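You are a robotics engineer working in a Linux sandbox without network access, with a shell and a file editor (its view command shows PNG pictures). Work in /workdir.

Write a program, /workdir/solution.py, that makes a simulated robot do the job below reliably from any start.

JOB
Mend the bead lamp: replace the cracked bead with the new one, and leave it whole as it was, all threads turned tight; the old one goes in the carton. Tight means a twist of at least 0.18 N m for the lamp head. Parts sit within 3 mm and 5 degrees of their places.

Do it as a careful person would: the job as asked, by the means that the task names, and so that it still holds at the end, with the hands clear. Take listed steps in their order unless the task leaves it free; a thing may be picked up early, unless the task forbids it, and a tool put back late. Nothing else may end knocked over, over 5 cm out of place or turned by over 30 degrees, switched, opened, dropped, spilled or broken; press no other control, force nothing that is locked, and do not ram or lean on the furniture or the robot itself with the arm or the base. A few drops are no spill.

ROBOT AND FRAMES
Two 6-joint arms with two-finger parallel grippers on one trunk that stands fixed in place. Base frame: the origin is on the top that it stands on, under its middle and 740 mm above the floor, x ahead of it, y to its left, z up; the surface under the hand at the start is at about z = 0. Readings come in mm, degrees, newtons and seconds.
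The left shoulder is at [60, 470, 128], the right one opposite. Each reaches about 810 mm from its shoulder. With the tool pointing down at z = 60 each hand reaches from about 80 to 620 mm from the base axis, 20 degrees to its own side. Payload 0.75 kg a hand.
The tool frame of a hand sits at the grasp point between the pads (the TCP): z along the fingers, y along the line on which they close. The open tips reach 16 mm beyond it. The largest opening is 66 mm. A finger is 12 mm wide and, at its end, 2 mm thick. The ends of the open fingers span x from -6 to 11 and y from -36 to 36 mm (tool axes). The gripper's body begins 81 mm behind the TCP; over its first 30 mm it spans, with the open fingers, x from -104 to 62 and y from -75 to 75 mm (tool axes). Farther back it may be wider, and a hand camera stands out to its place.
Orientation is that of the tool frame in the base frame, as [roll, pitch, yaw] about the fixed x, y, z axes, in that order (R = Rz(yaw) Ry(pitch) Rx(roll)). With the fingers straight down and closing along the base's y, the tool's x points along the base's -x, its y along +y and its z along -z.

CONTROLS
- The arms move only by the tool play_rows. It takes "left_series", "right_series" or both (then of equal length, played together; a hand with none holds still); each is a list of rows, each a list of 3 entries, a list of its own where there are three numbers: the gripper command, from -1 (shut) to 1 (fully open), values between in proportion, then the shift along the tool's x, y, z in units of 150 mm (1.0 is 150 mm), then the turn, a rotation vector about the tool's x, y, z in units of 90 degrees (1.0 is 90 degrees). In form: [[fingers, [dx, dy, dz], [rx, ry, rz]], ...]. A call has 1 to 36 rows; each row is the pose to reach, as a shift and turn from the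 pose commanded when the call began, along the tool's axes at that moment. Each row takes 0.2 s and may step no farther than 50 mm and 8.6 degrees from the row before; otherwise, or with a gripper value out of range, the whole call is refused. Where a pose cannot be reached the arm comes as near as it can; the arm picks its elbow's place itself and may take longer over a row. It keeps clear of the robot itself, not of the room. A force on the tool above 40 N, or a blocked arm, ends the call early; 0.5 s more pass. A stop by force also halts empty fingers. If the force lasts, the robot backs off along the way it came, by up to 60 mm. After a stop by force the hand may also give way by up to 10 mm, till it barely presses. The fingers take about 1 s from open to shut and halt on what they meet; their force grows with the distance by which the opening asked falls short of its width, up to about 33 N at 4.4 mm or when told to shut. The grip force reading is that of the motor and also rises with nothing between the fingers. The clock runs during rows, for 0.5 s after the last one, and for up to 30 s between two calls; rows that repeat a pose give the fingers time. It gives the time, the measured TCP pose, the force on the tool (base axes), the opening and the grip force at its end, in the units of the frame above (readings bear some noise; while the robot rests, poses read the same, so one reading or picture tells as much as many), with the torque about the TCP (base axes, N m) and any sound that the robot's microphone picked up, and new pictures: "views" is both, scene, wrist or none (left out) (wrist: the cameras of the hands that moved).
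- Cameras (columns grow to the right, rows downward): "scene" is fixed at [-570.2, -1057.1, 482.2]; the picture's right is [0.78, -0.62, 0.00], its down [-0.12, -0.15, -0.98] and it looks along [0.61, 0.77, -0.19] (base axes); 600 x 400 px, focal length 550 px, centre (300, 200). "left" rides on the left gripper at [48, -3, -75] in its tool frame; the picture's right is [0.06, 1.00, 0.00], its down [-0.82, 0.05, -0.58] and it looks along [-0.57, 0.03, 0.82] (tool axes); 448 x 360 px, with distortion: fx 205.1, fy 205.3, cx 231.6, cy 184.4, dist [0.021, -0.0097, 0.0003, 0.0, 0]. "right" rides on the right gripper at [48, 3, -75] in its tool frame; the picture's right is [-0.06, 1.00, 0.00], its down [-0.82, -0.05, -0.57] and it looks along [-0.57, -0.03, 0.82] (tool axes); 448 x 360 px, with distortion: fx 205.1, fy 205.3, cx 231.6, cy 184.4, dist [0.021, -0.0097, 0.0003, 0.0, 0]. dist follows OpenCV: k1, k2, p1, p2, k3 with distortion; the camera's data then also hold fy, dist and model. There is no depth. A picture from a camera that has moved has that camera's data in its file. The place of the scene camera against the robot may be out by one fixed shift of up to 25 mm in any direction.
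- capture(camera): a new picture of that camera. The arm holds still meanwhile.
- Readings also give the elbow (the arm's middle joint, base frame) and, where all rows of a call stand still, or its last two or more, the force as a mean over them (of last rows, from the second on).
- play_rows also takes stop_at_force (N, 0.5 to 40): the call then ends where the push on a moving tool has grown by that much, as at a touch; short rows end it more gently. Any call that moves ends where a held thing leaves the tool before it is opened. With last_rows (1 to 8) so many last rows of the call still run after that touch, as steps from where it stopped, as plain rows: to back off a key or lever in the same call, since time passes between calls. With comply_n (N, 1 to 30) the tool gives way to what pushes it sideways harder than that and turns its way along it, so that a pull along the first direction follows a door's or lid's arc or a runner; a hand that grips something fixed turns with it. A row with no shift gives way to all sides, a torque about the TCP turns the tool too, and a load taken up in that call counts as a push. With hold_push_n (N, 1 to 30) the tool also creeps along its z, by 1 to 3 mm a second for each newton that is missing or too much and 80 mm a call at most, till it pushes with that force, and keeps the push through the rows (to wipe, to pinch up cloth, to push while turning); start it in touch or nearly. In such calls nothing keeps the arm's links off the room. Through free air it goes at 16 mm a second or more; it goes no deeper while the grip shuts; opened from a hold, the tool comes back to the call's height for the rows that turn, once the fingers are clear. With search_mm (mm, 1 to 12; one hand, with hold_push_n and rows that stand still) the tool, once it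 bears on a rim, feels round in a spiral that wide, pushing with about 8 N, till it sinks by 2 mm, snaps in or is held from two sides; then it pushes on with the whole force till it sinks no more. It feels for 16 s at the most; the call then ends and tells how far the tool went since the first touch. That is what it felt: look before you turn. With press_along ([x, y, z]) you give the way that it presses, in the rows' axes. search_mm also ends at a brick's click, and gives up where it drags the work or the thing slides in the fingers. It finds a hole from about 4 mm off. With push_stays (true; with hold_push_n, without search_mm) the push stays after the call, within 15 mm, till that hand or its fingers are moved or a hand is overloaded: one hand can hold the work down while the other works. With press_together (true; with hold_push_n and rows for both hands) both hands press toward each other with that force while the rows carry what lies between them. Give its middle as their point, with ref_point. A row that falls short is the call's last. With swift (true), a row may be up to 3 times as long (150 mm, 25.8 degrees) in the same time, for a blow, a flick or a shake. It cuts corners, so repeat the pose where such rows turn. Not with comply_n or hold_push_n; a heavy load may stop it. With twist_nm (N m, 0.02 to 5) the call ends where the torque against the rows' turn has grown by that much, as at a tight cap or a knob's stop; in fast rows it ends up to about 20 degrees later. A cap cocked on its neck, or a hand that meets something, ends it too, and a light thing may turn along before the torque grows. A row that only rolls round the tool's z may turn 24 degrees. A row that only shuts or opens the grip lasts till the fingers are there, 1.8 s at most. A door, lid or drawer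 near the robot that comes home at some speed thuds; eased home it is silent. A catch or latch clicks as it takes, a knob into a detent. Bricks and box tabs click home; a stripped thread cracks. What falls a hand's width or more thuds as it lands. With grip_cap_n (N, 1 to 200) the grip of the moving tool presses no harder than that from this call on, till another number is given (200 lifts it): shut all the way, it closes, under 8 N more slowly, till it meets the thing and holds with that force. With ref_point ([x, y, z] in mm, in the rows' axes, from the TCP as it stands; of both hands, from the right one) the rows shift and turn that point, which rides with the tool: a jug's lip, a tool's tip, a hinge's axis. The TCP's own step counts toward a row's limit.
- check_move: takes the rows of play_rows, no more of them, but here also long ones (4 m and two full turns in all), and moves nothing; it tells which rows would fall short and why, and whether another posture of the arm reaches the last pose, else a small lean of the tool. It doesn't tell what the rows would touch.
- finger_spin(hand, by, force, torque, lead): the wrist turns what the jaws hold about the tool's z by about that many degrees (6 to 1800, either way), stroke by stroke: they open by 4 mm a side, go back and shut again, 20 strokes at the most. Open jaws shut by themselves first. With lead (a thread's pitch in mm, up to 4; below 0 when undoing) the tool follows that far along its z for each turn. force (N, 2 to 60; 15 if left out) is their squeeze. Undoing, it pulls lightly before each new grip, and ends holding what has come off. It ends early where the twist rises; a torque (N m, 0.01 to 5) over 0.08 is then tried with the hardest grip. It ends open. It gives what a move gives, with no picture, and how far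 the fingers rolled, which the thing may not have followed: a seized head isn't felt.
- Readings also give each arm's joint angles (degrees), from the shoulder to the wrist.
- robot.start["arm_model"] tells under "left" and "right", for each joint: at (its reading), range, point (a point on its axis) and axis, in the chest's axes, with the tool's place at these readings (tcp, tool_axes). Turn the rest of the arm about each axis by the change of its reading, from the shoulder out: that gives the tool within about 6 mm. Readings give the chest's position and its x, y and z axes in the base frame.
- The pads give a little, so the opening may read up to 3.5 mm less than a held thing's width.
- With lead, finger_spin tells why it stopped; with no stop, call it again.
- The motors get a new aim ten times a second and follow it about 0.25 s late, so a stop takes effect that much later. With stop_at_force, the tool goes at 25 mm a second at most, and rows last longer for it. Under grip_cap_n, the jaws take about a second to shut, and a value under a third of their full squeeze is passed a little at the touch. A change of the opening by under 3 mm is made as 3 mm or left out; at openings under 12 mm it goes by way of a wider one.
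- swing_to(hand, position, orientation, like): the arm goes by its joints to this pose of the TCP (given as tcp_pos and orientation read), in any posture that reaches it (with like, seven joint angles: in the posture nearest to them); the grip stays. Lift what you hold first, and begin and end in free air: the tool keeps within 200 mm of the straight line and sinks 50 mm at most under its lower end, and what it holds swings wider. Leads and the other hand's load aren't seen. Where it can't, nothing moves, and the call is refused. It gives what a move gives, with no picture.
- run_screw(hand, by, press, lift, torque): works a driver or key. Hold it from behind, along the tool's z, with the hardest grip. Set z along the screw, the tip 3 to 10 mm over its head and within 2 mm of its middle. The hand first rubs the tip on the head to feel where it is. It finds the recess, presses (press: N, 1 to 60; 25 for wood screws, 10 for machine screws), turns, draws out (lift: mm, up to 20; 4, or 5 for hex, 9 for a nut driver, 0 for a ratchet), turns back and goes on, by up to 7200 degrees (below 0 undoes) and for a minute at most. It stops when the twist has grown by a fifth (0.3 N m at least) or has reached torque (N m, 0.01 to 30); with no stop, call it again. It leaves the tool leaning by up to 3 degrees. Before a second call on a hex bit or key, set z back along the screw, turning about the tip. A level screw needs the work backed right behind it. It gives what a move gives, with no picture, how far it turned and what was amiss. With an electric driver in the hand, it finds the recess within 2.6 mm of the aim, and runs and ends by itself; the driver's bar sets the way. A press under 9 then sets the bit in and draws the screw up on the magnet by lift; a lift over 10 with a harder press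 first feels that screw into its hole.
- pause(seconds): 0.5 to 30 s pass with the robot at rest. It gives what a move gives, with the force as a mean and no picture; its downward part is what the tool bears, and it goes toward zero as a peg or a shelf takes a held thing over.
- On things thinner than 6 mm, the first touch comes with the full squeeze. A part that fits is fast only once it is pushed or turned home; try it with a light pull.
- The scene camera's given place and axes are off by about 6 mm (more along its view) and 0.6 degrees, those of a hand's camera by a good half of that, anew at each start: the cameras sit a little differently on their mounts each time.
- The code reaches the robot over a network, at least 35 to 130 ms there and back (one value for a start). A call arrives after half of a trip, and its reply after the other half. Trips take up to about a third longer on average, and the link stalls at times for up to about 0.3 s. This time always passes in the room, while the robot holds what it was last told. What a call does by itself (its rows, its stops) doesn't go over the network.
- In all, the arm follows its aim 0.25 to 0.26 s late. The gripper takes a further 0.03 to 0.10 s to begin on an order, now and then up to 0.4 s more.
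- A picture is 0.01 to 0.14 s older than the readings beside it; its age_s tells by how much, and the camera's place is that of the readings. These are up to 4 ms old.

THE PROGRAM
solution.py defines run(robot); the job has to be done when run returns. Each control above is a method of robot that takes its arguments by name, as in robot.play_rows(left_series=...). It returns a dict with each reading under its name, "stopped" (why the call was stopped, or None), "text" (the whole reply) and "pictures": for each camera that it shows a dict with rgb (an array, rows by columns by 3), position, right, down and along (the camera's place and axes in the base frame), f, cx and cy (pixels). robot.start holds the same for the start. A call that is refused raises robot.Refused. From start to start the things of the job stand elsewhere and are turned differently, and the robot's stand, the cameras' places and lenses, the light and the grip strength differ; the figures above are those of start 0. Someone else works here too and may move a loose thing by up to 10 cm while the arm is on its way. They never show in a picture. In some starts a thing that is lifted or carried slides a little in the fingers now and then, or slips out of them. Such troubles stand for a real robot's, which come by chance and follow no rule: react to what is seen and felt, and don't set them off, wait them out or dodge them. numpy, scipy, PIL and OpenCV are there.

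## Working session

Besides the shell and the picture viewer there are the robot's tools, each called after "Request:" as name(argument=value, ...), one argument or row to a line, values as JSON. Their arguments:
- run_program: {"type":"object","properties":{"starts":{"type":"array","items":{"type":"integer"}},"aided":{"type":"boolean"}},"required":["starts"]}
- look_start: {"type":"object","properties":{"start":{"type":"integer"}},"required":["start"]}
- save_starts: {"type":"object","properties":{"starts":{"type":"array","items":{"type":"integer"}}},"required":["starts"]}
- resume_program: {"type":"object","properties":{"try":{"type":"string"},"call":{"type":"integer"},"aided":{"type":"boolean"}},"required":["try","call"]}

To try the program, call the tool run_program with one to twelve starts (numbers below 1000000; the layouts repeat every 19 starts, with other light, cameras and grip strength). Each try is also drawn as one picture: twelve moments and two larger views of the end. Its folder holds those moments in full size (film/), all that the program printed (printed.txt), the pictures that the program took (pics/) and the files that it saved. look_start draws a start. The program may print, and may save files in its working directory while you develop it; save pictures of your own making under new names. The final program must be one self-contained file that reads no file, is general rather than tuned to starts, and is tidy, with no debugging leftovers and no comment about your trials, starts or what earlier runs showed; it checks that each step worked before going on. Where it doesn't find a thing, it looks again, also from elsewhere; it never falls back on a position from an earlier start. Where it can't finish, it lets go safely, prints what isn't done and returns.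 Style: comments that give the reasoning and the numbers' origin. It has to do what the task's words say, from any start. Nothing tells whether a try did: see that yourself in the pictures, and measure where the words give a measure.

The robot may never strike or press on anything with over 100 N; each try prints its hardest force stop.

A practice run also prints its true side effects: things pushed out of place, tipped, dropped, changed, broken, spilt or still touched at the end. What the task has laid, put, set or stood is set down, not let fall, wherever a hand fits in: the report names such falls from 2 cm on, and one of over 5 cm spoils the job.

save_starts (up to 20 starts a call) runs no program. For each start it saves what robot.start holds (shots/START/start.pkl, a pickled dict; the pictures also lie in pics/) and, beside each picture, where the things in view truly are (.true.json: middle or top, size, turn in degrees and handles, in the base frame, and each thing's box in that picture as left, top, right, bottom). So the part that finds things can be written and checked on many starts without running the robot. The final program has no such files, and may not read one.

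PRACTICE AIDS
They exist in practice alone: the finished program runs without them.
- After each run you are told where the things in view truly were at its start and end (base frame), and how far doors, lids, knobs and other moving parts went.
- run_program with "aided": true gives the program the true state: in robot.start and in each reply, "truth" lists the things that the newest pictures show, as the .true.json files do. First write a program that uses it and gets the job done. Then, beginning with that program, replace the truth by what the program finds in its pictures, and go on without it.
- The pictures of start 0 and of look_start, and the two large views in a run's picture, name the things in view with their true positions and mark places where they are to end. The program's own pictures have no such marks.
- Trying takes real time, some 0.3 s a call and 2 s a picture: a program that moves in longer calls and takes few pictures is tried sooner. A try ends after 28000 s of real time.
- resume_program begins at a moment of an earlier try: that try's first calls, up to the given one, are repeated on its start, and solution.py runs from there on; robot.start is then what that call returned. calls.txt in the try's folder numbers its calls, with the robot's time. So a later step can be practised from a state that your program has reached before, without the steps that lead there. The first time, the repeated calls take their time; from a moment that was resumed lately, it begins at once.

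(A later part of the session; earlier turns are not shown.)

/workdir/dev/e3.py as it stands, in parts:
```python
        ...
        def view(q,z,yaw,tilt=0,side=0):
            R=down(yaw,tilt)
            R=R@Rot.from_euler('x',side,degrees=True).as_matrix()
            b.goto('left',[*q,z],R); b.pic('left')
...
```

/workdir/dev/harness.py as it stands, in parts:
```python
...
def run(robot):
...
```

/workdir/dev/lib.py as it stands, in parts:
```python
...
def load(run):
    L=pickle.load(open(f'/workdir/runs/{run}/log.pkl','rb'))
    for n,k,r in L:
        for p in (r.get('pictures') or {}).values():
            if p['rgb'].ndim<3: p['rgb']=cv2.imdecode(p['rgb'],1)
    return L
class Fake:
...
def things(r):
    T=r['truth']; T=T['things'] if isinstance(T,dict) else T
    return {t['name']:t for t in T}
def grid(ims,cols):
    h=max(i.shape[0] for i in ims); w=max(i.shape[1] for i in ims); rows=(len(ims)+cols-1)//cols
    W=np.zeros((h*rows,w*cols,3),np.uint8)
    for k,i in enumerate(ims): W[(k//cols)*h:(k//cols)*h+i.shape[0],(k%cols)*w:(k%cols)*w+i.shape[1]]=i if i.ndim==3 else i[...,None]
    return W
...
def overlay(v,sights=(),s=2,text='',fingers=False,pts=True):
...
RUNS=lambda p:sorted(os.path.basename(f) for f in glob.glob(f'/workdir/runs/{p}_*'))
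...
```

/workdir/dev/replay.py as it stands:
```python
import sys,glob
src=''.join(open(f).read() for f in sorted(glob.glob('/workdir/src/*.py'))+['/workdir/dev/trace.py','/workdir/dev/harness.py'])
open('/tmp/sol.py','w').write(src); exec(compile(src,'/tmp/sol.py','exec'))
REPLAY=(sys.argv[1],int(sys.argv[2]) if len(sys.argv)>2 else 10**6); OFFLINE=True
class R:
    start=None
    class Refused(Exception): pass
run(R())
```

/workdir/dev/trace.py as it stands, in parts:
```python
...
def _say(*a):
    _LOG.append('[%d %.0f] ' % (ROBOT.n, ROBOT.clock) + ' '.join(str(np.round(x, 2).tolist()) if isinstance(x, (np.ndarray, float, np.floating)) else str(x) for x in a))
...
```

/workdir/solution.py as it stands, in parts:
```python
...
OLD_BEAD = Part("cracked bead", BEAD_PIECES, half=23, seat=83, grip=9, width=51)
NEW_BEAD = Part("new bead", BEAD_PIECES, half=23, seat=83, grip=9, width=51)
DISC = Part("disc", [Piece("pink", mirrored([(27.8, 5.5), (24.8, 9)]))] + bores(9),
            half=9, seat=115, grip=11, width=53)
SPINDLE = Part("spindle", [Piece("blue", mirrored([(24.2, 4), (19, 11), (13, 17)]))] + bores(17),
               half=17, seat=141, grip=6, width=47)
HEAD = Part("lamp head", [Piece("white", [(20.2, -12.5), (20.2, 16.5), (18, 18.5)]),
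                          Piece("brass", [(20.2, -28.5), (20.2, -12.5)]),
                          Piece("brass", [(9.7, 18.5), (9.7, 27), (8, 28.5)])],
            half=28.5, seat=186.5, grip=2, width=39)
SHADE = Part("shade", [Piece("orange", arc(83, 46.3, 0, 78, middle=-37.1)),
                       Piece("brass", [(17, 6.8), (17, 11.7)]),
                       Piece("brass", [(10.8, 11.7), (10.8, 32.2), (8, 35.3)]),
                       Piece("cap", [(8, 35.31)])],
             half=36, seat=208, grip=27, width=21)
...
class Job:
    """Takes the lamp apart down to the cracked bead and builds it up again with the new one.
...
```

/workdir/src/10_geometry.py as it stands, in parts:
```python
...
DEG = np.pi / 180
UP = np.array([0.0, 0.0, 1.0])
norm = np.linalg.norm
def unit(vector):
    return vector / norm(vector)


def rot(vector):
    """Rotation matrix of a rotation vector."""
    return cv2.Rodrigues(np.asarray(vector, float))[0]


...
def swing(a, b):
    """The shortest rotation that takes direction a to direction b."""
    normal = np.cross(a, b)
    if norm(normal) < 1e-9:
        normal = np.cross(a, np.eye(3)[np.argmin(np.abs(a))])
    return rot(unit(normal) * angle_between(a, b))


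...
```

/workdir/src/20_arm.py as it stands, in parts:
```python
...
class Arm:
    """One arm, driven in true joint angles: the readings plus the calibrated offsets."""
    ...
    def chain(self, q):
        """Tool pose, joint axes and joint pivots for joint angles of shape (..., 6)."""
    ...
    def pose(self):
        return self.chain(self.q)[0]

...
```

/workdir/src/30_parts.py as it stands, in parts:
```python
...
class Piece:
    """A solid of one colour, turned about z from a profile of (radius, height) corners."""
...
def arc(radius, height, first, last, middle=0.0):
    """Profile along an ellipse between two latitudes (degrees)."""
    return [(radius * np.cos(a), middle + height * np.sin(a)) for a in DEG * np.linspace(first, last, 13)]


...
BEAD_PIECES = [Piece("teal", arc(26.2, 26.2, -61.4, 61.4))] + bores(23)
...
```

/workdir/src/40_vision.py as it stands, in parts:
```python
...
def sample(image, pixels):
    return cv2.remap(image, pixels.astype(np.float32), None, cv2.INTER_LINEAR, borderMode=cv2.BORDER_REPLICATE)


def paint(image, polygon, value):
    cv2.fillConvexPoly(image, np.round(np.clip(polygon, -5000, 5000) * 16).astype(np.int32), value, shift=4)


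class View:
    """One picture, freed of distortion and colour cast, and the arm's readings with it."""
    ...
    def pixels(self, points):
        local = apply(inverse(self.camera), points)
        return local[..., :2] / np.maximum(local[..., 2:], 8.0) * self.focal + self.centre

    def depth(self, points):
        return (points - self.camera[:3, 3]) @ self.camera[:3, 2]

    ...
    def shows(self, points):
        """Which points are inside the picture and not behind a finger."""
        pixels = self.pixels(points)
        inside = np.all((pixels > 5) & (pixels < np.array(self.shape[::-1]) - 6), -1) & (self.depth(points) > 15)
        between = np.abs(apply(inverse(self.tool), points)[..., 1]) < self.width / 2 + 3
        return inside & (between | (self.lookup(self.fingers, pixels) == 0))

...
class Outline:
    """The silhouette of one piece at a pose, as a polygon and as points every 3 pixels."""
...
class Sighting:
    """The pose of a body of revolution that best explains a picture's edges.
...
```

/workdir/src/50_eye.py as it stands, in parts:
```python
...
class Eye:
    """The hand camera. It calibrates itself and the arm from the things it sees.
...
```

View /tmp/a.png

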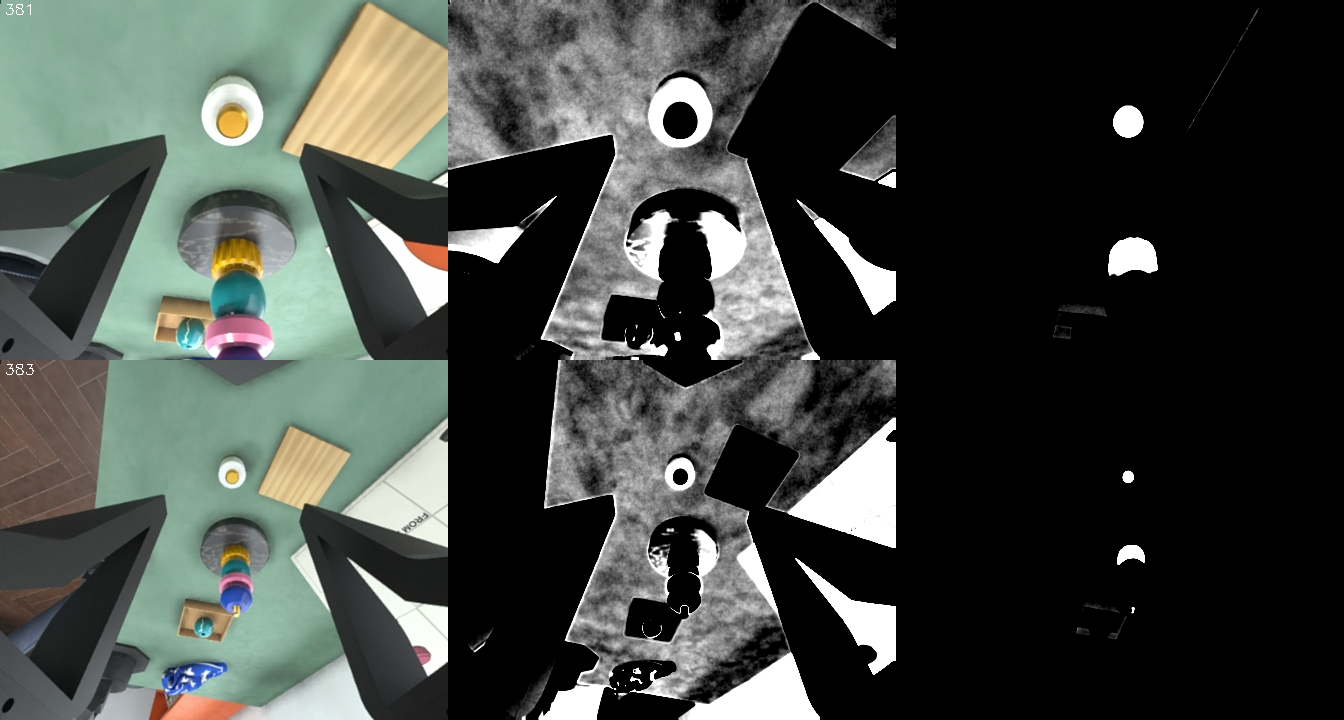

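```bash
cd /workdir; cat > /tmp/fol.py <<'E'
import sys,glob,pickle
src=''.join(open(f).read() for f in sorted(glob.glob('/workdir/src/*.py'))+['/workdir/dev/trace.py','/workdir/dev/harness.py'])
exec(compile(src,'/tmp/sol.py','exec'))
REPLAY=(sys.argv[1],int(sys.argv[2])); OFFLINE=True
class R:
    start=None
    class Refused(Exception): pass
OUT=[]; _f=Arm.follow; _p=Arm.play; STATE={'plain':True}
def follow(s,path,**o):
    b=s.read.copy(); l=s.lead.copy(); plain=STATE['plain']; r=_f(s,path,**o); STATE['plain']=r
    if s.side=='left': OUT.append(dict(n=ROBOT.n,before=b,lead=l,path=path-s.offsets,after=s.read.copy(),o=o,ok=r,plain=plain,w=s.width,goal=s.chain(path[-1])[0],got=s.pose,lead1=s.lead.copy()))
    return r
def play(s,rows,**o):
    if 'hold_push_n' in o or 'twist_nm' in o or s.fingers<0 and len(rows)>20 and 0: STATE['plain']=False
    return _p(s,rows,**o)
Arm.follow=follow; Arm.play=play
run(R()); pickle.dump(OUT,open('/tmp/fol_%s.pkl'%sys.argv[1],'wb'))
E
(time python3 /tmp/fol.py 009_start0 330 | tail -2) 2>&1 | grep -v "^$\|user\|sys" & (python3 /tmp/fol.py 009_start2 417 | tail -2; python3 /tmp/fol.py 009_start6 410 | tail -2); wait
```

```text
end of replay at 331
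real 14 s, cpu 15 s, clock 526, calls 331, pictures 92
real	0m15.022s
end of replay at 418
real 16 s, cpu 17 s, clock 671, calls 418, pictures 94
end of replay at 411
real 17 s, cpu 18 s, clock 588, calls 411, pictures 100
```

```bash
cd /workdir; cat > /tmp/fol2.py <<'E'
import pickle,numpy as np
np.set_printoptions(precision=2,suppress=True,linewidth=220); DEG=np.pi/180
for run in ('009_start0','009_start2','009_start6'):
    D=[d for d in pickle.load(open('/tmp/fol_%s.pkl'%run,'rb')) if d['ok']]
    print(run)
    for name,sel in (('1 row',lambda d:len(d['path'])==1),('2-5 rows',lambda d:1<len(d['path'])<6 and not d['o']),('guarded',lambda d:bool(d['o'])),('long',lambda d:len(d['path'])>5 and not d['o'])):
        S=[d for d in D if sel(d)]; e=np.array([(d['got']-d['goal'])[:3,3] for d in S])
        print('  %-9s n%3d xy err pct'%(name,len(S)),np.percentile(np.hypot(e[:,0],e[:,1]),[50,90,100]),'z',np.percentile(e[:,2],[10,50,90]))
    for j in (0,1,2,4):
        s='   j%d '%j
        for rows in ((1,1),(2,5)):
          for case in ('same','rev'):
            for lo,hi in ((.04,.3),(.3,1),(1,99)):
                E=[]
                for d in D:
                    want=(d['path'][-1]-d['before'])[j]/DEG
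                    if rows[0]<=len(d['path'])<=rows[1] and d['plain'] and lo<abs(want)<hi and abs(d['lead'][j])>.1*DEG and (np.sign(want)==np.sign(d['lead'][j]))==(case=='same'):
                        E.append(((d['after']-d['path'][-1])[j]/DEG)*np.sign(want))
                s+=('%s%s %+.2f~%.2f(%d) '%(case[0],hi,np.mean(E),np.std(E),len(E)) if len(E)>2 else '')
          s+=' || '
        print(s)
E
python3 /tmp/fol2.py
```

```text
009_start0
  1 row     n 42 xy err pct [0.79 1.48 3.17] z [-1.55  0.19  1.59]
  2-5 rows  n 28 xy err pct [1.   1.98 2.62] z [-1.61  0.46  3.18]
  guarded   n 30 xy err pct [1.05 2.2  3.1 ] z [-3.75 -0.3   1.54]
  long      n 58 xy err pct [1.22 2.1  3.78] z [-3.14 -0.23  1.68]
   j0 s0.3 +0.01~0.08(8) r0.3 +0.00~0.13(19)  || s0.3 +0.23~0.19(6) r0.3 +0.17~0.21(13) r99 +0.13~0.03(4)  || 
   j1 s0.3 -0.01~0.16(14) s1 -0.05~0.12(7) r0.3 -0.16~0.13(14)  || s1 -0.14~0.24(4) s99 +0.00~0.20(25) r0.3 -0.08~0.03(3) r1 -0.17~0.20(4) r99 -0.49~0.39(11)  || 
   j2 s0.3 +0.06~0.11(10) s1 -0.03~0.09(3) r0.3 +0.05~0.14(12) r1 +0.25~0.23(13)  || s99 -0.10~0.18(17) r99 +0.09~0.17(28)  || 
   j4 s0.3 +0.13~0.15(11) r0.3 +0.09~0.20(14) r1 +0.16~0.12(7)  || s99 -0.07~0.24(22) r1 +0.02~0.11(3) r99 +0.02~0.16(23)  || 
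009_start2
  1 row     n 74 xy err pct [0.91 1.86 4.33] z [-1.72 -0.06  1.91]
  2-5 rows  n 41 xy err pct [1.13 2.21 2.54] z [-4.88  0.22  2.2 ]
  guarded   n 30 xy err pct [1.41 2.39 2.76] z [-3.52  0.09  3.26]
  long      n 73 xy err pct [1.89 3.02 4.28] z [-4.28 -0.46  2.88]
   j0 s0.3 +0.08~0.11(5) r0.3 +0.11~0.12(48) r1 +0.22~0.13(10)  || s0.3 +0.08~0.16(4) s1 +0.00~0.11(6) s99 +0.13~0.04(3) r0.3 +0.18~0.14(14) r1 +0.23~0.14(9) r99 +0.19~0.19(4)  || 
   j1 s0.3 -0.01~0.20(24) s1 +0.01~0.14(16) s99 -0.06~0.24(3) r0.3 -0.16~0.10(13) r1 -0.29~0.15(4)  || s0.3 +0.01~0.14(3) s99 -0.06~0.23(26) r1 -0.04~0.46(3) r99 -0.41~0.40(19)  || 
   j2 s0.3 +0.14~0.20(14) s1 +0.10~0.26(11) s99 +0.04~0.36(4) r0.3 +0.19~0.26(19) r1 +0.08~0.27(18)  || s99 -0.11~0.37(31) r99 -0.10~0.22(23)  || 
   j4 s0.3 +0.14~0.20(15) s1 +0.06~0.28(10) s99 +0.12~0.13(3) r0.3 +0.11~0.23(20) r1 +0.07~0.23(13)  || s99 -0.08~0.32(32) r99 -0.07~0.27(22)  || 
009_start6
  1 row     n 86 xy err pct [1.   1.65 2.2 ] z [-1.85  0.09  2.  ]
  2-5 rows  n 36 xy err pct [0.98 2.02 5.56] z [-3.73 -0.44  1.3 ]
  guarded   n 32 xy err pct [1.06 1.9  3.56] z [-2.74  0.53  2.49]
  long      n 67 xy err pct [1.61 3.18 5.4 ] z [-3.22 -0.34  2.68]
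   j0 s0.3 +0.11~0.12(11) r0.3 +0.10~0.13(54) r1 +0.19~0.11(10)  || s0.3 +0.06~0.09(6) s1 +0.01~0.12(4) s99 -0.02~0.25(4) r0.3 +0.15~0.15(11) r1 +0.34~0.16(8)  || 
   j1 s0.3 -0.03~0.11(33) s1 +0.00~0.13(17) r0.3 -0.14~0.08(21) r1 -0.37~0.15(4)  || s1 -0.01~0.18(9) s99 -0.06~0.20(25) r99 -0.28~0.32(15)  || 
   j2 s0.3 +0.10~0.18(14) s1 -0.05~0.14(4) s99 -0.13~0.27(3) r0.3 +0.13~0.13(31) r1 +0.18~0.23(20) r99 -0.24~0.52(4)  || s99 -0.10~0.30(27) r99 +0.04~0.23(24)  || 
   j4 s0.3 +0.10~0.16(17) s1 -0.12~0.19(6) s99 -0.32~0.41(3) r0.3 +0.03~0.14(34) r1 +0.06~0.08(10) r99 -0.14~0.36(4)  || s99 -0.03~0.27(30) r99 -0.04~0.22(22)  || 
```

```bash
cd /workdir; cat > dev/harness.py <<'E'


# ---- development harness (not part of the final program) ----
import pickle as _pickle, time as _time, traceback as _tb, copyreg as _cr, io as _io
class _End(BaseException): pass
_PARTS = {p.name: p for p in (OLD_BEAD, NEW_BEAD, DISC, SPINDLE, HEAD, SHADE)}
class _P(_pickle.Pickler):
    def persistent_id(s, o): return o.name if isinstance(o, Part) else None
class _U(_pickle.Unpickler):
    def persistent_load(s, n): return _PARTS[n]
_MEMBERS = ('arm', 'eye', 'scene', 'hand', 'finder')
def _state(job):
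    objs = dict(job=job, **{m: getattr(job, m) for m in _MEMBERS})
    d = {n: {k: v for k, v in o.__dict__.items() if k not in _MEMBERS + ('robot', 'cells')} for n, o in objs.items()}
    b = _io.BytesIO(); _P(b).dump(d); return __import__('zlib').compress(b.getvalue())
def _restore(job, blob):
    for n, d in _U(_io.BytesIO(__import__('zlib').decompress(blob))).load().items(): (job if n == 'job' else getattr(job, n)).__dict__.update(d)
_STATES = {}; _step = Job.step; _init = Job.__init__
def _st(job):
    _STATES[ROBOT.n] = _state(job); _say('== step', [p.name for p in job.scene.stack], 'held', job.hand.held and job.hand.held.name)
    if globals().get('UNTIL') and UNTIL(job): raise _End()
    return _step(job)
def _in(job, robot):
    _init(job, robot)
    if globals().get('RESTORE'):
        _restore(job, _pickle.load(open('/workdir/runs/%s/states.pkl' % RESTORE[0], 'rb'))[RESTORE[1]]); job.clear_other_arm = lambda: None
        if globals().get('AFTER'): AFTER(job)
Job.step = _st; Job.__init__ = _in
_state0 = _state
def _state(job):
    job.__dict__.pop('clear_other_arm', None); return _state0(job)
class _Logged:
    def __init__(s, robot):
        s._r = robot; s.start = robot.start; s.Refused = robot.Refused; s.n = 0; s.clock = 0; s.replay = []; s.log = None
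        if globals().get('REPLAY'):
            s.replay = _pickle.load(open('/workdir/runs/%s/log.pkl' % REPLAY[0], 'rb'))[:REPLAY[1] + 1]; s.start = s._unpack(s.replay[0][2])
        if globals().get('RESTORE'):
            s.log = _pickle.load(open('/workdir/runs/%s/log.pkl' % RESTORE[0], 'rb'))[:RESTORE[1] + 1]; s.start = s._unpack(s.log[0][2]); s.n = RESTORE[1]
        s.log = s.log or [('start', {}, s._pack(s.start))]; s.truth = s.log[-1][2].get('truth')
    def _pack(s, r):
        r = dict(r)
        if r.get('pictures'): r['pictures'] = {c: dict(p, rgb=cv2.imencode('.png', p['rgb'])[1]) for c, p in r['pictures'].items()}
        return r
    def _unpack(s, r):
        r = dict(r)
        if r.get('pictures'): r['pictures'] = {c: dict(p, rgb=cv2.imdecode(p['rgb'], 1)) for c, p in r['pictures'].items()}
        return r
    def __getattr__(s, name):
        def call(**k):
            s.n += 1
            if s.clock > globals().get('LIMIT', 1500): _say('TIME LIMIT'); raise _End()
            if s.n < len(s.replay):
                n0, k0, r = s.replay[s.n]
                if n0 != name or set(k0) != set(k):
                    _say('REPLAY DIVERGED', n0, name, list(k0), list(k)); raise _End()
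                s.log.append(s.replay[s.n])
                if 'refused' in r: raise s.Refused(r['refused'])
                r = s._unpack(r)
            else:
                if globals().get('OFFLINE'): raise _End()
                try: r = getattr(s._r, name)(**k)
                except s.Refused as e:
                    s.log.append((name, k, {'refused': str(e)})); _say('REFUSED', name, e); raise
                s.log.append((name, k, s._pack(r)))
            s.truth = r.get('truth', s.truth); s.clock = r.get('clock', s.clock)
            if r.get('stopped'): _say('     STOP:', r['stopped'][:170])
            extra = [l for l in r['text'].split('\n') if 'sound' in l.lower() or 'heard' in l.lower()]
            if extra: _say('     SOUND', extra)
            return r
        return call
    def thing(s, name):
        T = s.truth
        if T is None: return None
        T = T['things'] if isinstance(T, dict) else T
        for t in T:
            if t['name'] == name: return t
_inner = run
def run(robot):
    global ROBOT
    ROBOT = _Logged(robot); t0 = _time.time()
    try: _inner(ROBOT)
    except _End: print('ended at', ROBOT.n)
    except BaseException: _tb.print_exc(file=__import__('sys').stdout)
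    finally:
        print('real %.0f s, cpu %.0f s, clock %.0f, calls %d, pictures %d' % (_time.time() - t0, _time.process_time(), ROBOT.clock, ROBOT.n, sum(n == 'capture' for n, k, r in ROBOT.log)))
        d = '/tmp/' if globals().get('OFFLINE') else ''
        open(d + 'trace.txt', 'w').write('\n'.join(_LOG) + '\n'); _pickle.dump(_STATES, open(d + 'states.pkl', 'wb'))
        if not d: _pickle.dump(ROBOT.log, open('log.pkl', 'wb'))
E
cat > dev/build.sh <<'E'
#!/bin/sh
# dev build: [run call] resumes with the state saved at that step of that run; $3 = extra python
cd /workdir; cat src/*.py dev/trace.py dev/harness.py > solution.py
[ -n "$1" ] && echo "RESTORE = ('$1', $2)" >> solution.py
[ -n "$3" ] && echo "$3" >> solution.py
python3 -m py_compile solution.py
E
for r in "009_start0 330" "009_start2 417" "009_start6 410"; do set -- $r; python3 dev/replay.py $1 $2 | tail -1; cp /tmp/states.pkl runs/$1/states.pkl; grep "== step" /tmp/trace.txt | awk '{printf "%s ", $1}'; echo; done; cp -r src /tmp/src_009; grep "== step" /tmp/trace.txt | cut -c1-110
```

```text
real 14 s, cpu 14 s, clock 526, calls 331, pictures 92
[0 [20 [30 [42 [55 [67 [79 [131 [141 [152 [162 [173 [182 [199 [211 [252 [283 
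real 15 s, cpu 16 s, clock 671, calls 418, pictures 94
[1 [20 [32 [45 [54 [65 [109 [119 [132 [143 [160 [172 [188 [203 [281 [315 [349 [373 [417 
real 16 s, cpu 17 s, clock 588, calls 411, pictures 100
[0 [20 [33 [46 [61 [75 [88 [99 [111 [153 [162 [177 [185 [201 [212 [229 [244 [298 [334 [379 [406 
[0 0] == step ['cracked bead', 'disc', 'spindle', 'lamp head', 'shade'] held None
[20 36] == step ['cracked bead', 'disc', 'spindle', 'lamp head', 'shade'] held None
[33 56] == step ['cracked bead', 'disc', 'spindle', 'lamp head', 'shade'] held None
[46 69] == step ['cracked bead', 'disc', 'spindle', 'lamp head', 'shade'] held None
[61 84] == step ['cracked bead', 'disc', 'spindle', 'lamp head', 'shade'] held None
[75 99] == step ['cracked bead', 'disc', 'spindle', 'lamp head', 'shade'] held None
[88 112] == step ['cracked bead', 'disc', 'spindle', 'lamp head'] held shade
[99 130] == step ['cracked bead', 'disc', 'spindle', 'lamp head'] held None
[111 157] == step ['cracked bead', 'disc', 'spindle', 'lamp head'] held None
[153 226] == step ['cracked bead', 'disc', 'spindle'] held lamp head
[162 243] == step ['cracked bead', 'disc', 'spindle'] held None
[177 261] == step ['cracked bead', 'disc'] held spindle
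[185 272] == step ['cracked bead', 'disc'] held None
[201 293] == step ['cracked bead'] held disc
[212 311] == step ['cracked bead'] held None
[229 340] == step [] held cracked bead
[244 358] == step [] held None
[298 437] == step ['new bead'] held None
[334 487] == step ['new bead', 'disc'] held None
[379 541] == step ['new bead', 'disc', 'spindle'] held None
[406 583] == step ['new bead', 'disc', 'spindle'] held None
```

```bash
cd /workdir; python3 - <<'E'
s=open('dev/harness.py').read()
s=s.replace("Job.step = _st; Job.__init__ = _in\n","""Job.step = _st; Job.__init__ = _in; _look = Eye.look
def _lk(eye):
    v = _look(eye); _STATES['look', ROBOT.n] = _state(JOB); return v
Eye.look = _lk
""").replace("    _init(job, robot)\n","    global JOB\n    _init(job, robot); JOB = job\n")
open('dev/harness.py','w').write(s)
open('dev/lib.py','a').write('''
import io,zlib
_PARTS = {p.name: p for p in (OLD_BEAD, NEW_BEAD, DISC, SPINDLE, HEAD, SHADE)}
TN={'new bead': 'bead', 'cracked bead': 'cracked bead', 'disc': 'pink disc', 'spindle': 'blue spindle', 'lamp head': 'lamp head', 'shade': 'dome shade'}
class _U(pickle.Unpickler):
    def persistent_load(s, n): return _PARTS[n]
def restore(job,blob):
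    for n, d in _U(io.BytesIO(zlib.decompress(blob))).load().items(): (job if n == 'job' else getattr(job, n)).__dict__.update(d)
def looks(run,only=None):
    "yields (call, job in its state then, view, truth)"
    L=load(run); S=pickle.load(open(f'/workdir/runs/{run}/states.pkl','rb')); job=Job(Fake(L[0][2]))
    for k in S:
        if isinstance(k,tuple) and (only is None or k[1] in only):
            restore(job,S[k]); r=L[k[1]][2]
            yield k[1],job,View(r['pictures']['left'],job.eye),(things(r) if r.get('truth') else {})
def job_at(run,n):
    L=load(run); job=Job(Fake(L[0][2])); restore(job,pickle.load(open(f'/workdir/runs/{run}/states.pkl','rb'))[n]); return job
''')
E
for r in "009_start0 330" "009_start2 417" "009_start6 410"; do set -- $r; python3 dev/replay.py $1 $2 | tail -1; cp /tmp/states.pkl runs/$1/states.pkl; done; ls -la runs/009_start0/*.pkl; python3 - <<'E'
exec(open('/workdir/dev/lib.py').read())
for n,job,v,T in looks('009_start0',[221]): print(T)
E
```

```text
real 14 s, cpu 15 s, clock 526, calls 331, pictures 92
real 16 s, cpu 17 s, clock 671, calls 418, pictures 94
real 17 s, cpu 18 s, clock 588, calls 411, pictures 100
-rw-r--r-- 1 agent agent 22388930 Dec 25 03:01 runs/009_start0/log.pkl
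-rw-r--r-- 1 agent agent  1048792 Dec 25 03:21 runs/009_start0/states.pkl
{'lamp foot': {'name': 'lamp foot', 'centre': [179.0, 170.0, 85.0], 'size': [140.0, 140.0, 170.0], 'yaw': 21.0, 'tilt': 0, 'foot_top_z': [0.0, 170.0]}, 'yellow drum': {'name': 'yellow drum', 'centre': [179.0, 170.0, 45.0], 'size': [54.0, 51.0, 30.0], 'yaw': 21.0, 'tilt': 0, 'foot_top_z': [30.0, 60.0]}, 'bead': {'name': 'bead', 'centre': [217.0, 417.0, 76.0], 'size': [54.0, 51.0, 46.0], 'yaw': 26.0, 'tilt': 0, 'foot_top_z': [53.0, 99.0]}, 'pink disc': {'name': 'pink disc', 'centre': [236.0, 563.0, 9.0], 'size': [56.0, 53.0, 18.0], 'yaw': 117.0, 'tilt': 0, 'foot_top_z': [0.0, 18.0]}, 'blue spindle': {'name': 'blue spindle', 'centre': [278.0, 303.0, 17.0], 'size': [50.0, 48.0, 34.0], 'yaw': 45.0, 'tilt': 0, 'foot_top_z': [0.0, 34.0]}, 'dome shade': {'name': 'dome shade', 'centre': [160.0, 722.0, 36.0], 'size': [164.0, 164.0, 72.0], 'yaw': 59.0, 'tilt': 0, 'foot_top_z': [0.0, 72.0]}, 'cracked bead': {'name': 'cracked bead', 'centre': [254.0, -38.0, 27.0], 'size': [54.0, 51.0, 46.0], 'yaw': 17.0, 'tilt': 0, 'foot_top_z': [4.0, 50.0]}, 'scrap tray': {'name': 'scrap tray', 'top': [256.0, -40.0, 4.0], 'size': [124.0, 124.0], 'yaw': -108.0}, 'small board': {'name': 'small board', 'centre': [238.0, 436.0, 4.0], 'size': [110.0, 110.0, 8.0], 'yaw': -85.0, 'tilt': 0, 'foot_top_z': [0.0, 8.0]}, 'leaflet': {'name': 'leaflet', 'centre': [472.0, 408.0, 133.0], 'size': [420.0, 193.0, 265.0], 'yaw': -80.0, 'tilt': 0, 'foot_top_z': [0.0, 265.0]}, 'scarf': {'name': 'scarf', 'centre': [307.0, -371.0, 25.0], 'corners': [[223.0, -371.0, 22.0], [270.0, -489.0, 23.0], [427.0, -328.0, 5.0], [400.0, -245.0, 1.0]], 'top_z': 65.0, 'own_corners': [[291.0, -389.0, 6.0], [272.0, -489.0, 36.0], [252.0, -434.0, 53.0], [410.0, -254.0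, 1.0]], 'lies_open': 0.25}}
```

```bash
cd /workdir; python3 - <<'E'
s=open('src/40_vision.py').read()
s+='''

# Turns of up to 68 degrees, 4 degrees apart: the ways a bead's hole can face the camera.
FACINGS = np.array([rot(DEG * np.array([x, y, 0])) for x in range(-68, 69, 4) for y in range(-68, 69, 4)
                    if np.hypot(x, y) <= 68])


def bead_facing(view, centre):
    """A bead's axes by the dark mouth of its hole; None if no mouth shows."""
    frames = swing(UP, view.camera[:3, 3] - centre) @ FACINGS
    value = np.ascontiguousarray(view.hsv[..., 2])

    def brightness(radius):
        ring = Piece("hole", [(radius, NEW_BEAD.half)]).points[::6]
        return np.sort(sample(value, view.pixels(centre + ring @ np.swapaxes(frames, 1, 2))), axis=1)
    # The mouth is 6.3 mm in radius. Shade and glints darken or lighten one side of a ring only.
    contrast = 1 - brightness(4)[:, 8] / (brightness(9.5)[:, 2] + 0.02)
    bead_facing.last = contrast.max()
    return frames[contrast.argmax()] if contrast.max() > 0.3 else None


def sight_part(view, part, guess, doubt):
    """A sighting of a loose part. A bead's outline tells little of its axis, so its hole comes first."""
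    if part.pieces is BEAD_PIECES:
        guess = Sighting(view, part.body, guess, doubt).pose
        axes = bead_facing(view, guess[:3, 3])
        if axes is not None:
            return Sighting(view, part.pieces, pose(guess[:3, 3], axes), (2, 2, 5 * DEG))
    return Sighting(view, part.pieces, guess, doubt)
'''
open('src/40_vision.py','w').write(s)
E
cat > /tmp/b1.py <<'E'
exec(open('/workdir/dev/lib.py').read())
ims=[]
for run in RUNS('009'):
    for n,job,v,T in looks(run):
        for part in (NEW_BEAD,OLD_BEAD):
            t=T.get(TN[part.name])
            if not t or part in job.scene.stack or len(job.eye.records)<3: continue
            c=np.array(t['centre'],float)
            # truth is in the true base frame; start from the program's own estimate where it has one
            est=(v.tool@job.hand.hold if job.hand.held is part else job.scene.loose.get(part))
            g=est[:3,3] if est is not None and norm(est[:3,3]-c)<15 else c
            if not v.shows(g[None])[0] or v.depth(g)>330: continue
            bead_facing.last=-9; S=sight_part(v,part,pose(g),(8,8,10*DEG))
            if S.match<.3: continue
            ax=S.pose[:3,2]; tilt=np.degrees(np.arccos(abs(ax[2]))); ray=unit(v.camera[:3,3]-S.pose[:3,3])
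            # cracks
            m=np.zeros(v.shape,np.uint8); paint(m,Outline(v,Piece('teal',arc(22,22,-80,80)),S.pose).polygon,1); m[v.fingers>0]=0
            h,s_,val=cv2.split(v.hsv); cream=(h>25)&(h<110)&(s_<.45)&(s_>.04)&(val>.45)
            print(run[4:],n,part.name[:3],'held' if job.hand.held is part else '    ','d%3.0f'%v.depth(g),'contrast %.2f match %.2f'%(bead_facing.last,S.match),'tilt %3.0f true %3d'%(tilt,min(t['tilt'],abs(180-t['tilt']))),'view %3.0f'%np.degrees(np.arccos(abs(ax@ray))),'cream %.3f'%(cream[m>0].mean() if m.any() else -1))
E
python3 /tmp/b1.py | awk '{k=$1 $3 $4 $5; if(k!=p)print; p=k}' | head -90
```

```text
start0 20 new      d313 contrast 0.50 match 0.86 tilt   5 true   0 view  32 cream 0.000
start0 79 new      d290 contrast 0.51 match 0.87 tilt   1 true   0 view  38 cream 0.000
start0 199 cra held d 92 contrast 0.69 match 0.74 tilt   2 true   1 view  25 cream 0.028
start0 209 cra      d127 contrast 0.68 match 0.75 tilt   4 true   0 view  14 cream 0.017
start0 211 cra      d303 contrast 0.58 match 0.81 tilt   4 true   0 view  14 cream 0.000
start0 213 new      d151 contrast 0.68 match 0.98 tilt   1 true   0 view  18 cream 0.000
start0 215 new      d128 contrast 0.71 match 0.89 tilt   4 true   0 view  14 cream 0.000
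start0 217 new      d 92 contrast 0.74 match 0.73 tilt   0 true   0 view  27 cream 0.000
start0 221 new held d 91 contrast 0.74 match 0.71 tilt   0 true   0 view  27 cream 0.000
start0 232 new      d113 contrast 0.10 match 0.81 tilt   6 true  88 view  50 cream 0.000
start0 234 new      d165 contrast 0.03 match 0.77 tilt   8 true  83 view  29 cream 0.000
start0 236 new      d159 contrast 0.01 match 0.67 tilt   5 true  83 view  11 cream 0.000
start0 238 new      d129 contrast 0.19 match 0.83 tilt   6 true  83 view  23 cream 0.000
start0 240 new      d 85 contrast 0.08 match 0.58 tilt   5 true  83 view   7 cream 0.000
start0 245 new held d 92 contrast 0.07 match 0.60 tilt   3 true  82 view  10 cream 0.000
start0 254 new      d157 contrast 0.64 match 0.78 tilt   5 true   0 view  11 cream 0.000
start0 258 new      d131 contrast 0.39 match 0.75 tilt   2 true   0 view  58 cream 0.000
start0 260 new      d 91 contrast 0.08 match 0.81 tilt   5 true   0 view  75 cream 0.000
start0 267 new held d 90 contrast 0.12 match 0.85 tilt   2 true   0 view  74 cream 0.000
start0 273 cra      d292 contrast 0.41 match 0.60 tilt   5 true   0 view  48 cream 0.001
start0 275 new held d 91 contrast 0.06 match 0.68 tilt   5 true  45 view  23 cream 0.000
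start0 277 cra      d295 contrast 0.38 match 0.54 tilt   4 true   0 view  50 cream 0.006
start0 279 new held d 91 contrast 0.07 match 0.67 tilt   5 true  45 view  24 cream 0.000
start0 281 cra      d300 contrast 0.39 match 0.59 tilt   5 true   0 view  49 cream 0.007
start0 283 new held d 91 contrast 0.10 match 0.61 tilt   9 true  45 view  36 cream 0.000
start0 294 new      d131 contrast 0.21 match 0.94 tilt   6 true   0 view  72 cream 0.000
start0 296 new      d155 contrast 0.64 match 0.84 tilt   4 true   0 view  13 cream 0.000
start0 298 new      d130 contrast 0.64 match 0.92 tilt   1 true   0 view  18 cream 0.000
start0 300 new      d 92 contrast 0.62 match 0.76 tilt   4 true   0 view  22 cream 0.000
start0 305 new held d 91 contrast 0.59 match 0.81 tilt   4 true   1 view  23 cream 0.000
start0 313 new      d112 contrast 0.45 match 0.89 tilt  88 true  86 view  41 cream 0.000
start0 315 new      d170 contrast 0.25 match 0.83 tilt   8 true  83 view  30 cream 0.000
start0 317 new      d159 contrast 0.27 match 0.72 tilt   3 true  83 view  14 cream 0.000
start0 319 new      d130 contrast 0.02 match 0.65 tilt   2 true  83 view  23 cream 0.000
start0 321 new      d 84 contrast 0.06 match 0.61 tilt   5 true  83 view  15 cream 0.000
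start0 328 new held d 91 contrast 0.04 match 0.56 tilt   4 true  84 view  15 cream 0.000
start2 20 new      d293 contrast 0.35 match 0.75 tilt  83 true  83 view  63 cream 0.000
start2 65 new      d277 contrast 0.36 match 0.80 tilt  84 true  83 view  63 cream 0.000
start2 188 cra held d 95 contrast 0.70 match 0.61 tilt   5 true   0 view  25 cream 0.033
start2 190 new      d252 contrast 0.17 match 0.87 tilt   2 true  83 view  44 cream 0.000
start2 190 cra held d 95 contrast 0.70 match 0.73 tilt   9 true   1 view  22 cream 0.031
start2 197 cra      d126 contrast 0.62 match 0.60 tilt   2 true   0 view  44 cream 0.038
start2 199 cra      d168 contrast 0.53 match 0.62 tilt   3 true   0 view  44 cream 0.022
start2 201 cra      d161 contrast 0.58 match 0.58 tilt   9 true   0 view  36 cream 0.023
start2 203 cra      d304 contrast 0.55 match 0.81 tilt   2 true   0 view  32 cream 0.000
start2 206 new      d156 contrast 0.04 match 0.67 tilt   6 true  83 view  18 cream 0.000
start2 208 new      d132 contrast 0.25 match 0.63 tilt   3 true  83 view  34 cream 0.000
start2 210 new      d 95 contrast 0.42 match 0.65 tilt  87 true  83 view  48 cream 0.000
start2 215 new held d 93 contrast 0.27 match 0.68 tilt   4 true  83 view  45 cream 0.000
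start2 226 new      d135 contrast 0.47 match 0.98 tilt  69 true  71 view  46 cream 0.000
start2 228 new      d159 contrast 0.15 match 0.81 tilt   0 true  69 view  18 cream 0.000
start2 234 new      d133 contrast 0.02 match 0.67 tilt   7 true  69 view  30 cream 0.000
start2 236 new      d 94 contrast 0.04 match 0.65 tilt   6 true  69 view  13 cream 0.000
start2 243 new held d 95 contrast 0.06 match 0.60 tilt   5 true  69 view  13 cream 0.000
start2 251 new      d133 contrast 0.05 match 0.94 tilt   5 true   0 view  79 cream 0.000
start2 253 new      d159 contrast 0.65 match 0.80 tilt   3 true   0 view  13 cream 0.000
start2 255 new      d131 contrast 0.64 match 0.85 tilt   3 true   0 view  18 cream 0.000
start2 257 new      d 95 contrast 0.55 match 0.90 tilt   1 true   0 view  31 cream 0.000
start2 261 new held d 94 contrast 0.55 match 0.89 tilt   1 true   0 view  30 cream 0.000
start2 336 cra      d326 contrast 0.46 match 0.50 tilt   2 true   0 view  38 cream 0.000
start6 229 cra held d 95 contrast 0.74 match 0.65 tilt   2 true   0 view  26 cream 0.034
start6 231 cra held d102 contrast 0.68 match 0.36 tilt   9 true   0 view  23 cream 0.029
start6 244 cra      d299 contrast 0.47 match 0.34 tilt  48 true   0 view  61 cream 0.219
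start6 246 new      d156 contrast 0.00 match 0.69 tilt   3 true  69 view  19 cream 0.000
start6 248 new      d132 contrast 0.28 match 0.78 tilt   7 true  69 view  20 cream 0.000
start6 250 new      d 95 contrast 0.22 match 0.76 tilt   8 true  69 view  15 cream 0.000
start6 255 new held d 93 contrast 0.19 match 0.69 tilt   9 true  69 view  17 cream 0.000
start6 262 new      d155 contrast 0.06 match 0.88 tilt   5 true   0 view  76 cream 0.000
start6 266 new      d131 contrast 0.68 match 0.82 tilt   4 true   0 view  16 cream 0.000
start6 268 new      d 95 contrast 0.69 match 0.72 tilt   4 true   0 view  25 cream 0.000
start6 272 new held d 94 contrast 0.71 match 0.90 tilt   2 true   0 view  27 cream 0.000
```

```bash
cd /workdir; cat > /tmp/b2.py <<'E'
exec(open('/workdir/dev/lib.py').read())
ims=[]
for run,ns in (('009_start0',[221,300,245,260]),('009_start2',[188,243]),('009_start6',[268,255])):
    for n,job,v,T in looks(run,ns):
        part=job.hand.held or NEW_BEAD
        est=(v.tool@job.hand.hold if job.hand.held is part else job.scene.loose.get(part))
        S=sight_part(v,part,est,(3,3,4*DEG)); c=v.pixels(S.pose[:3,3]).astype(int)*3
        im=overlay(v,[S],3)[max(0,c[1]-220):c[1]+220,c[0]-220:c[0]+220].copy(); cv2.putText(im,'%s %d %.2f'%(run[4:],n,S.match),(4,14),0,.5,(255,255,255),1); ims.append(im)
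cv2.imwrite('/tmp/a.png',grid(ims,4))
E
python3 /tmp/b2.py
```

```text
(no output)
```

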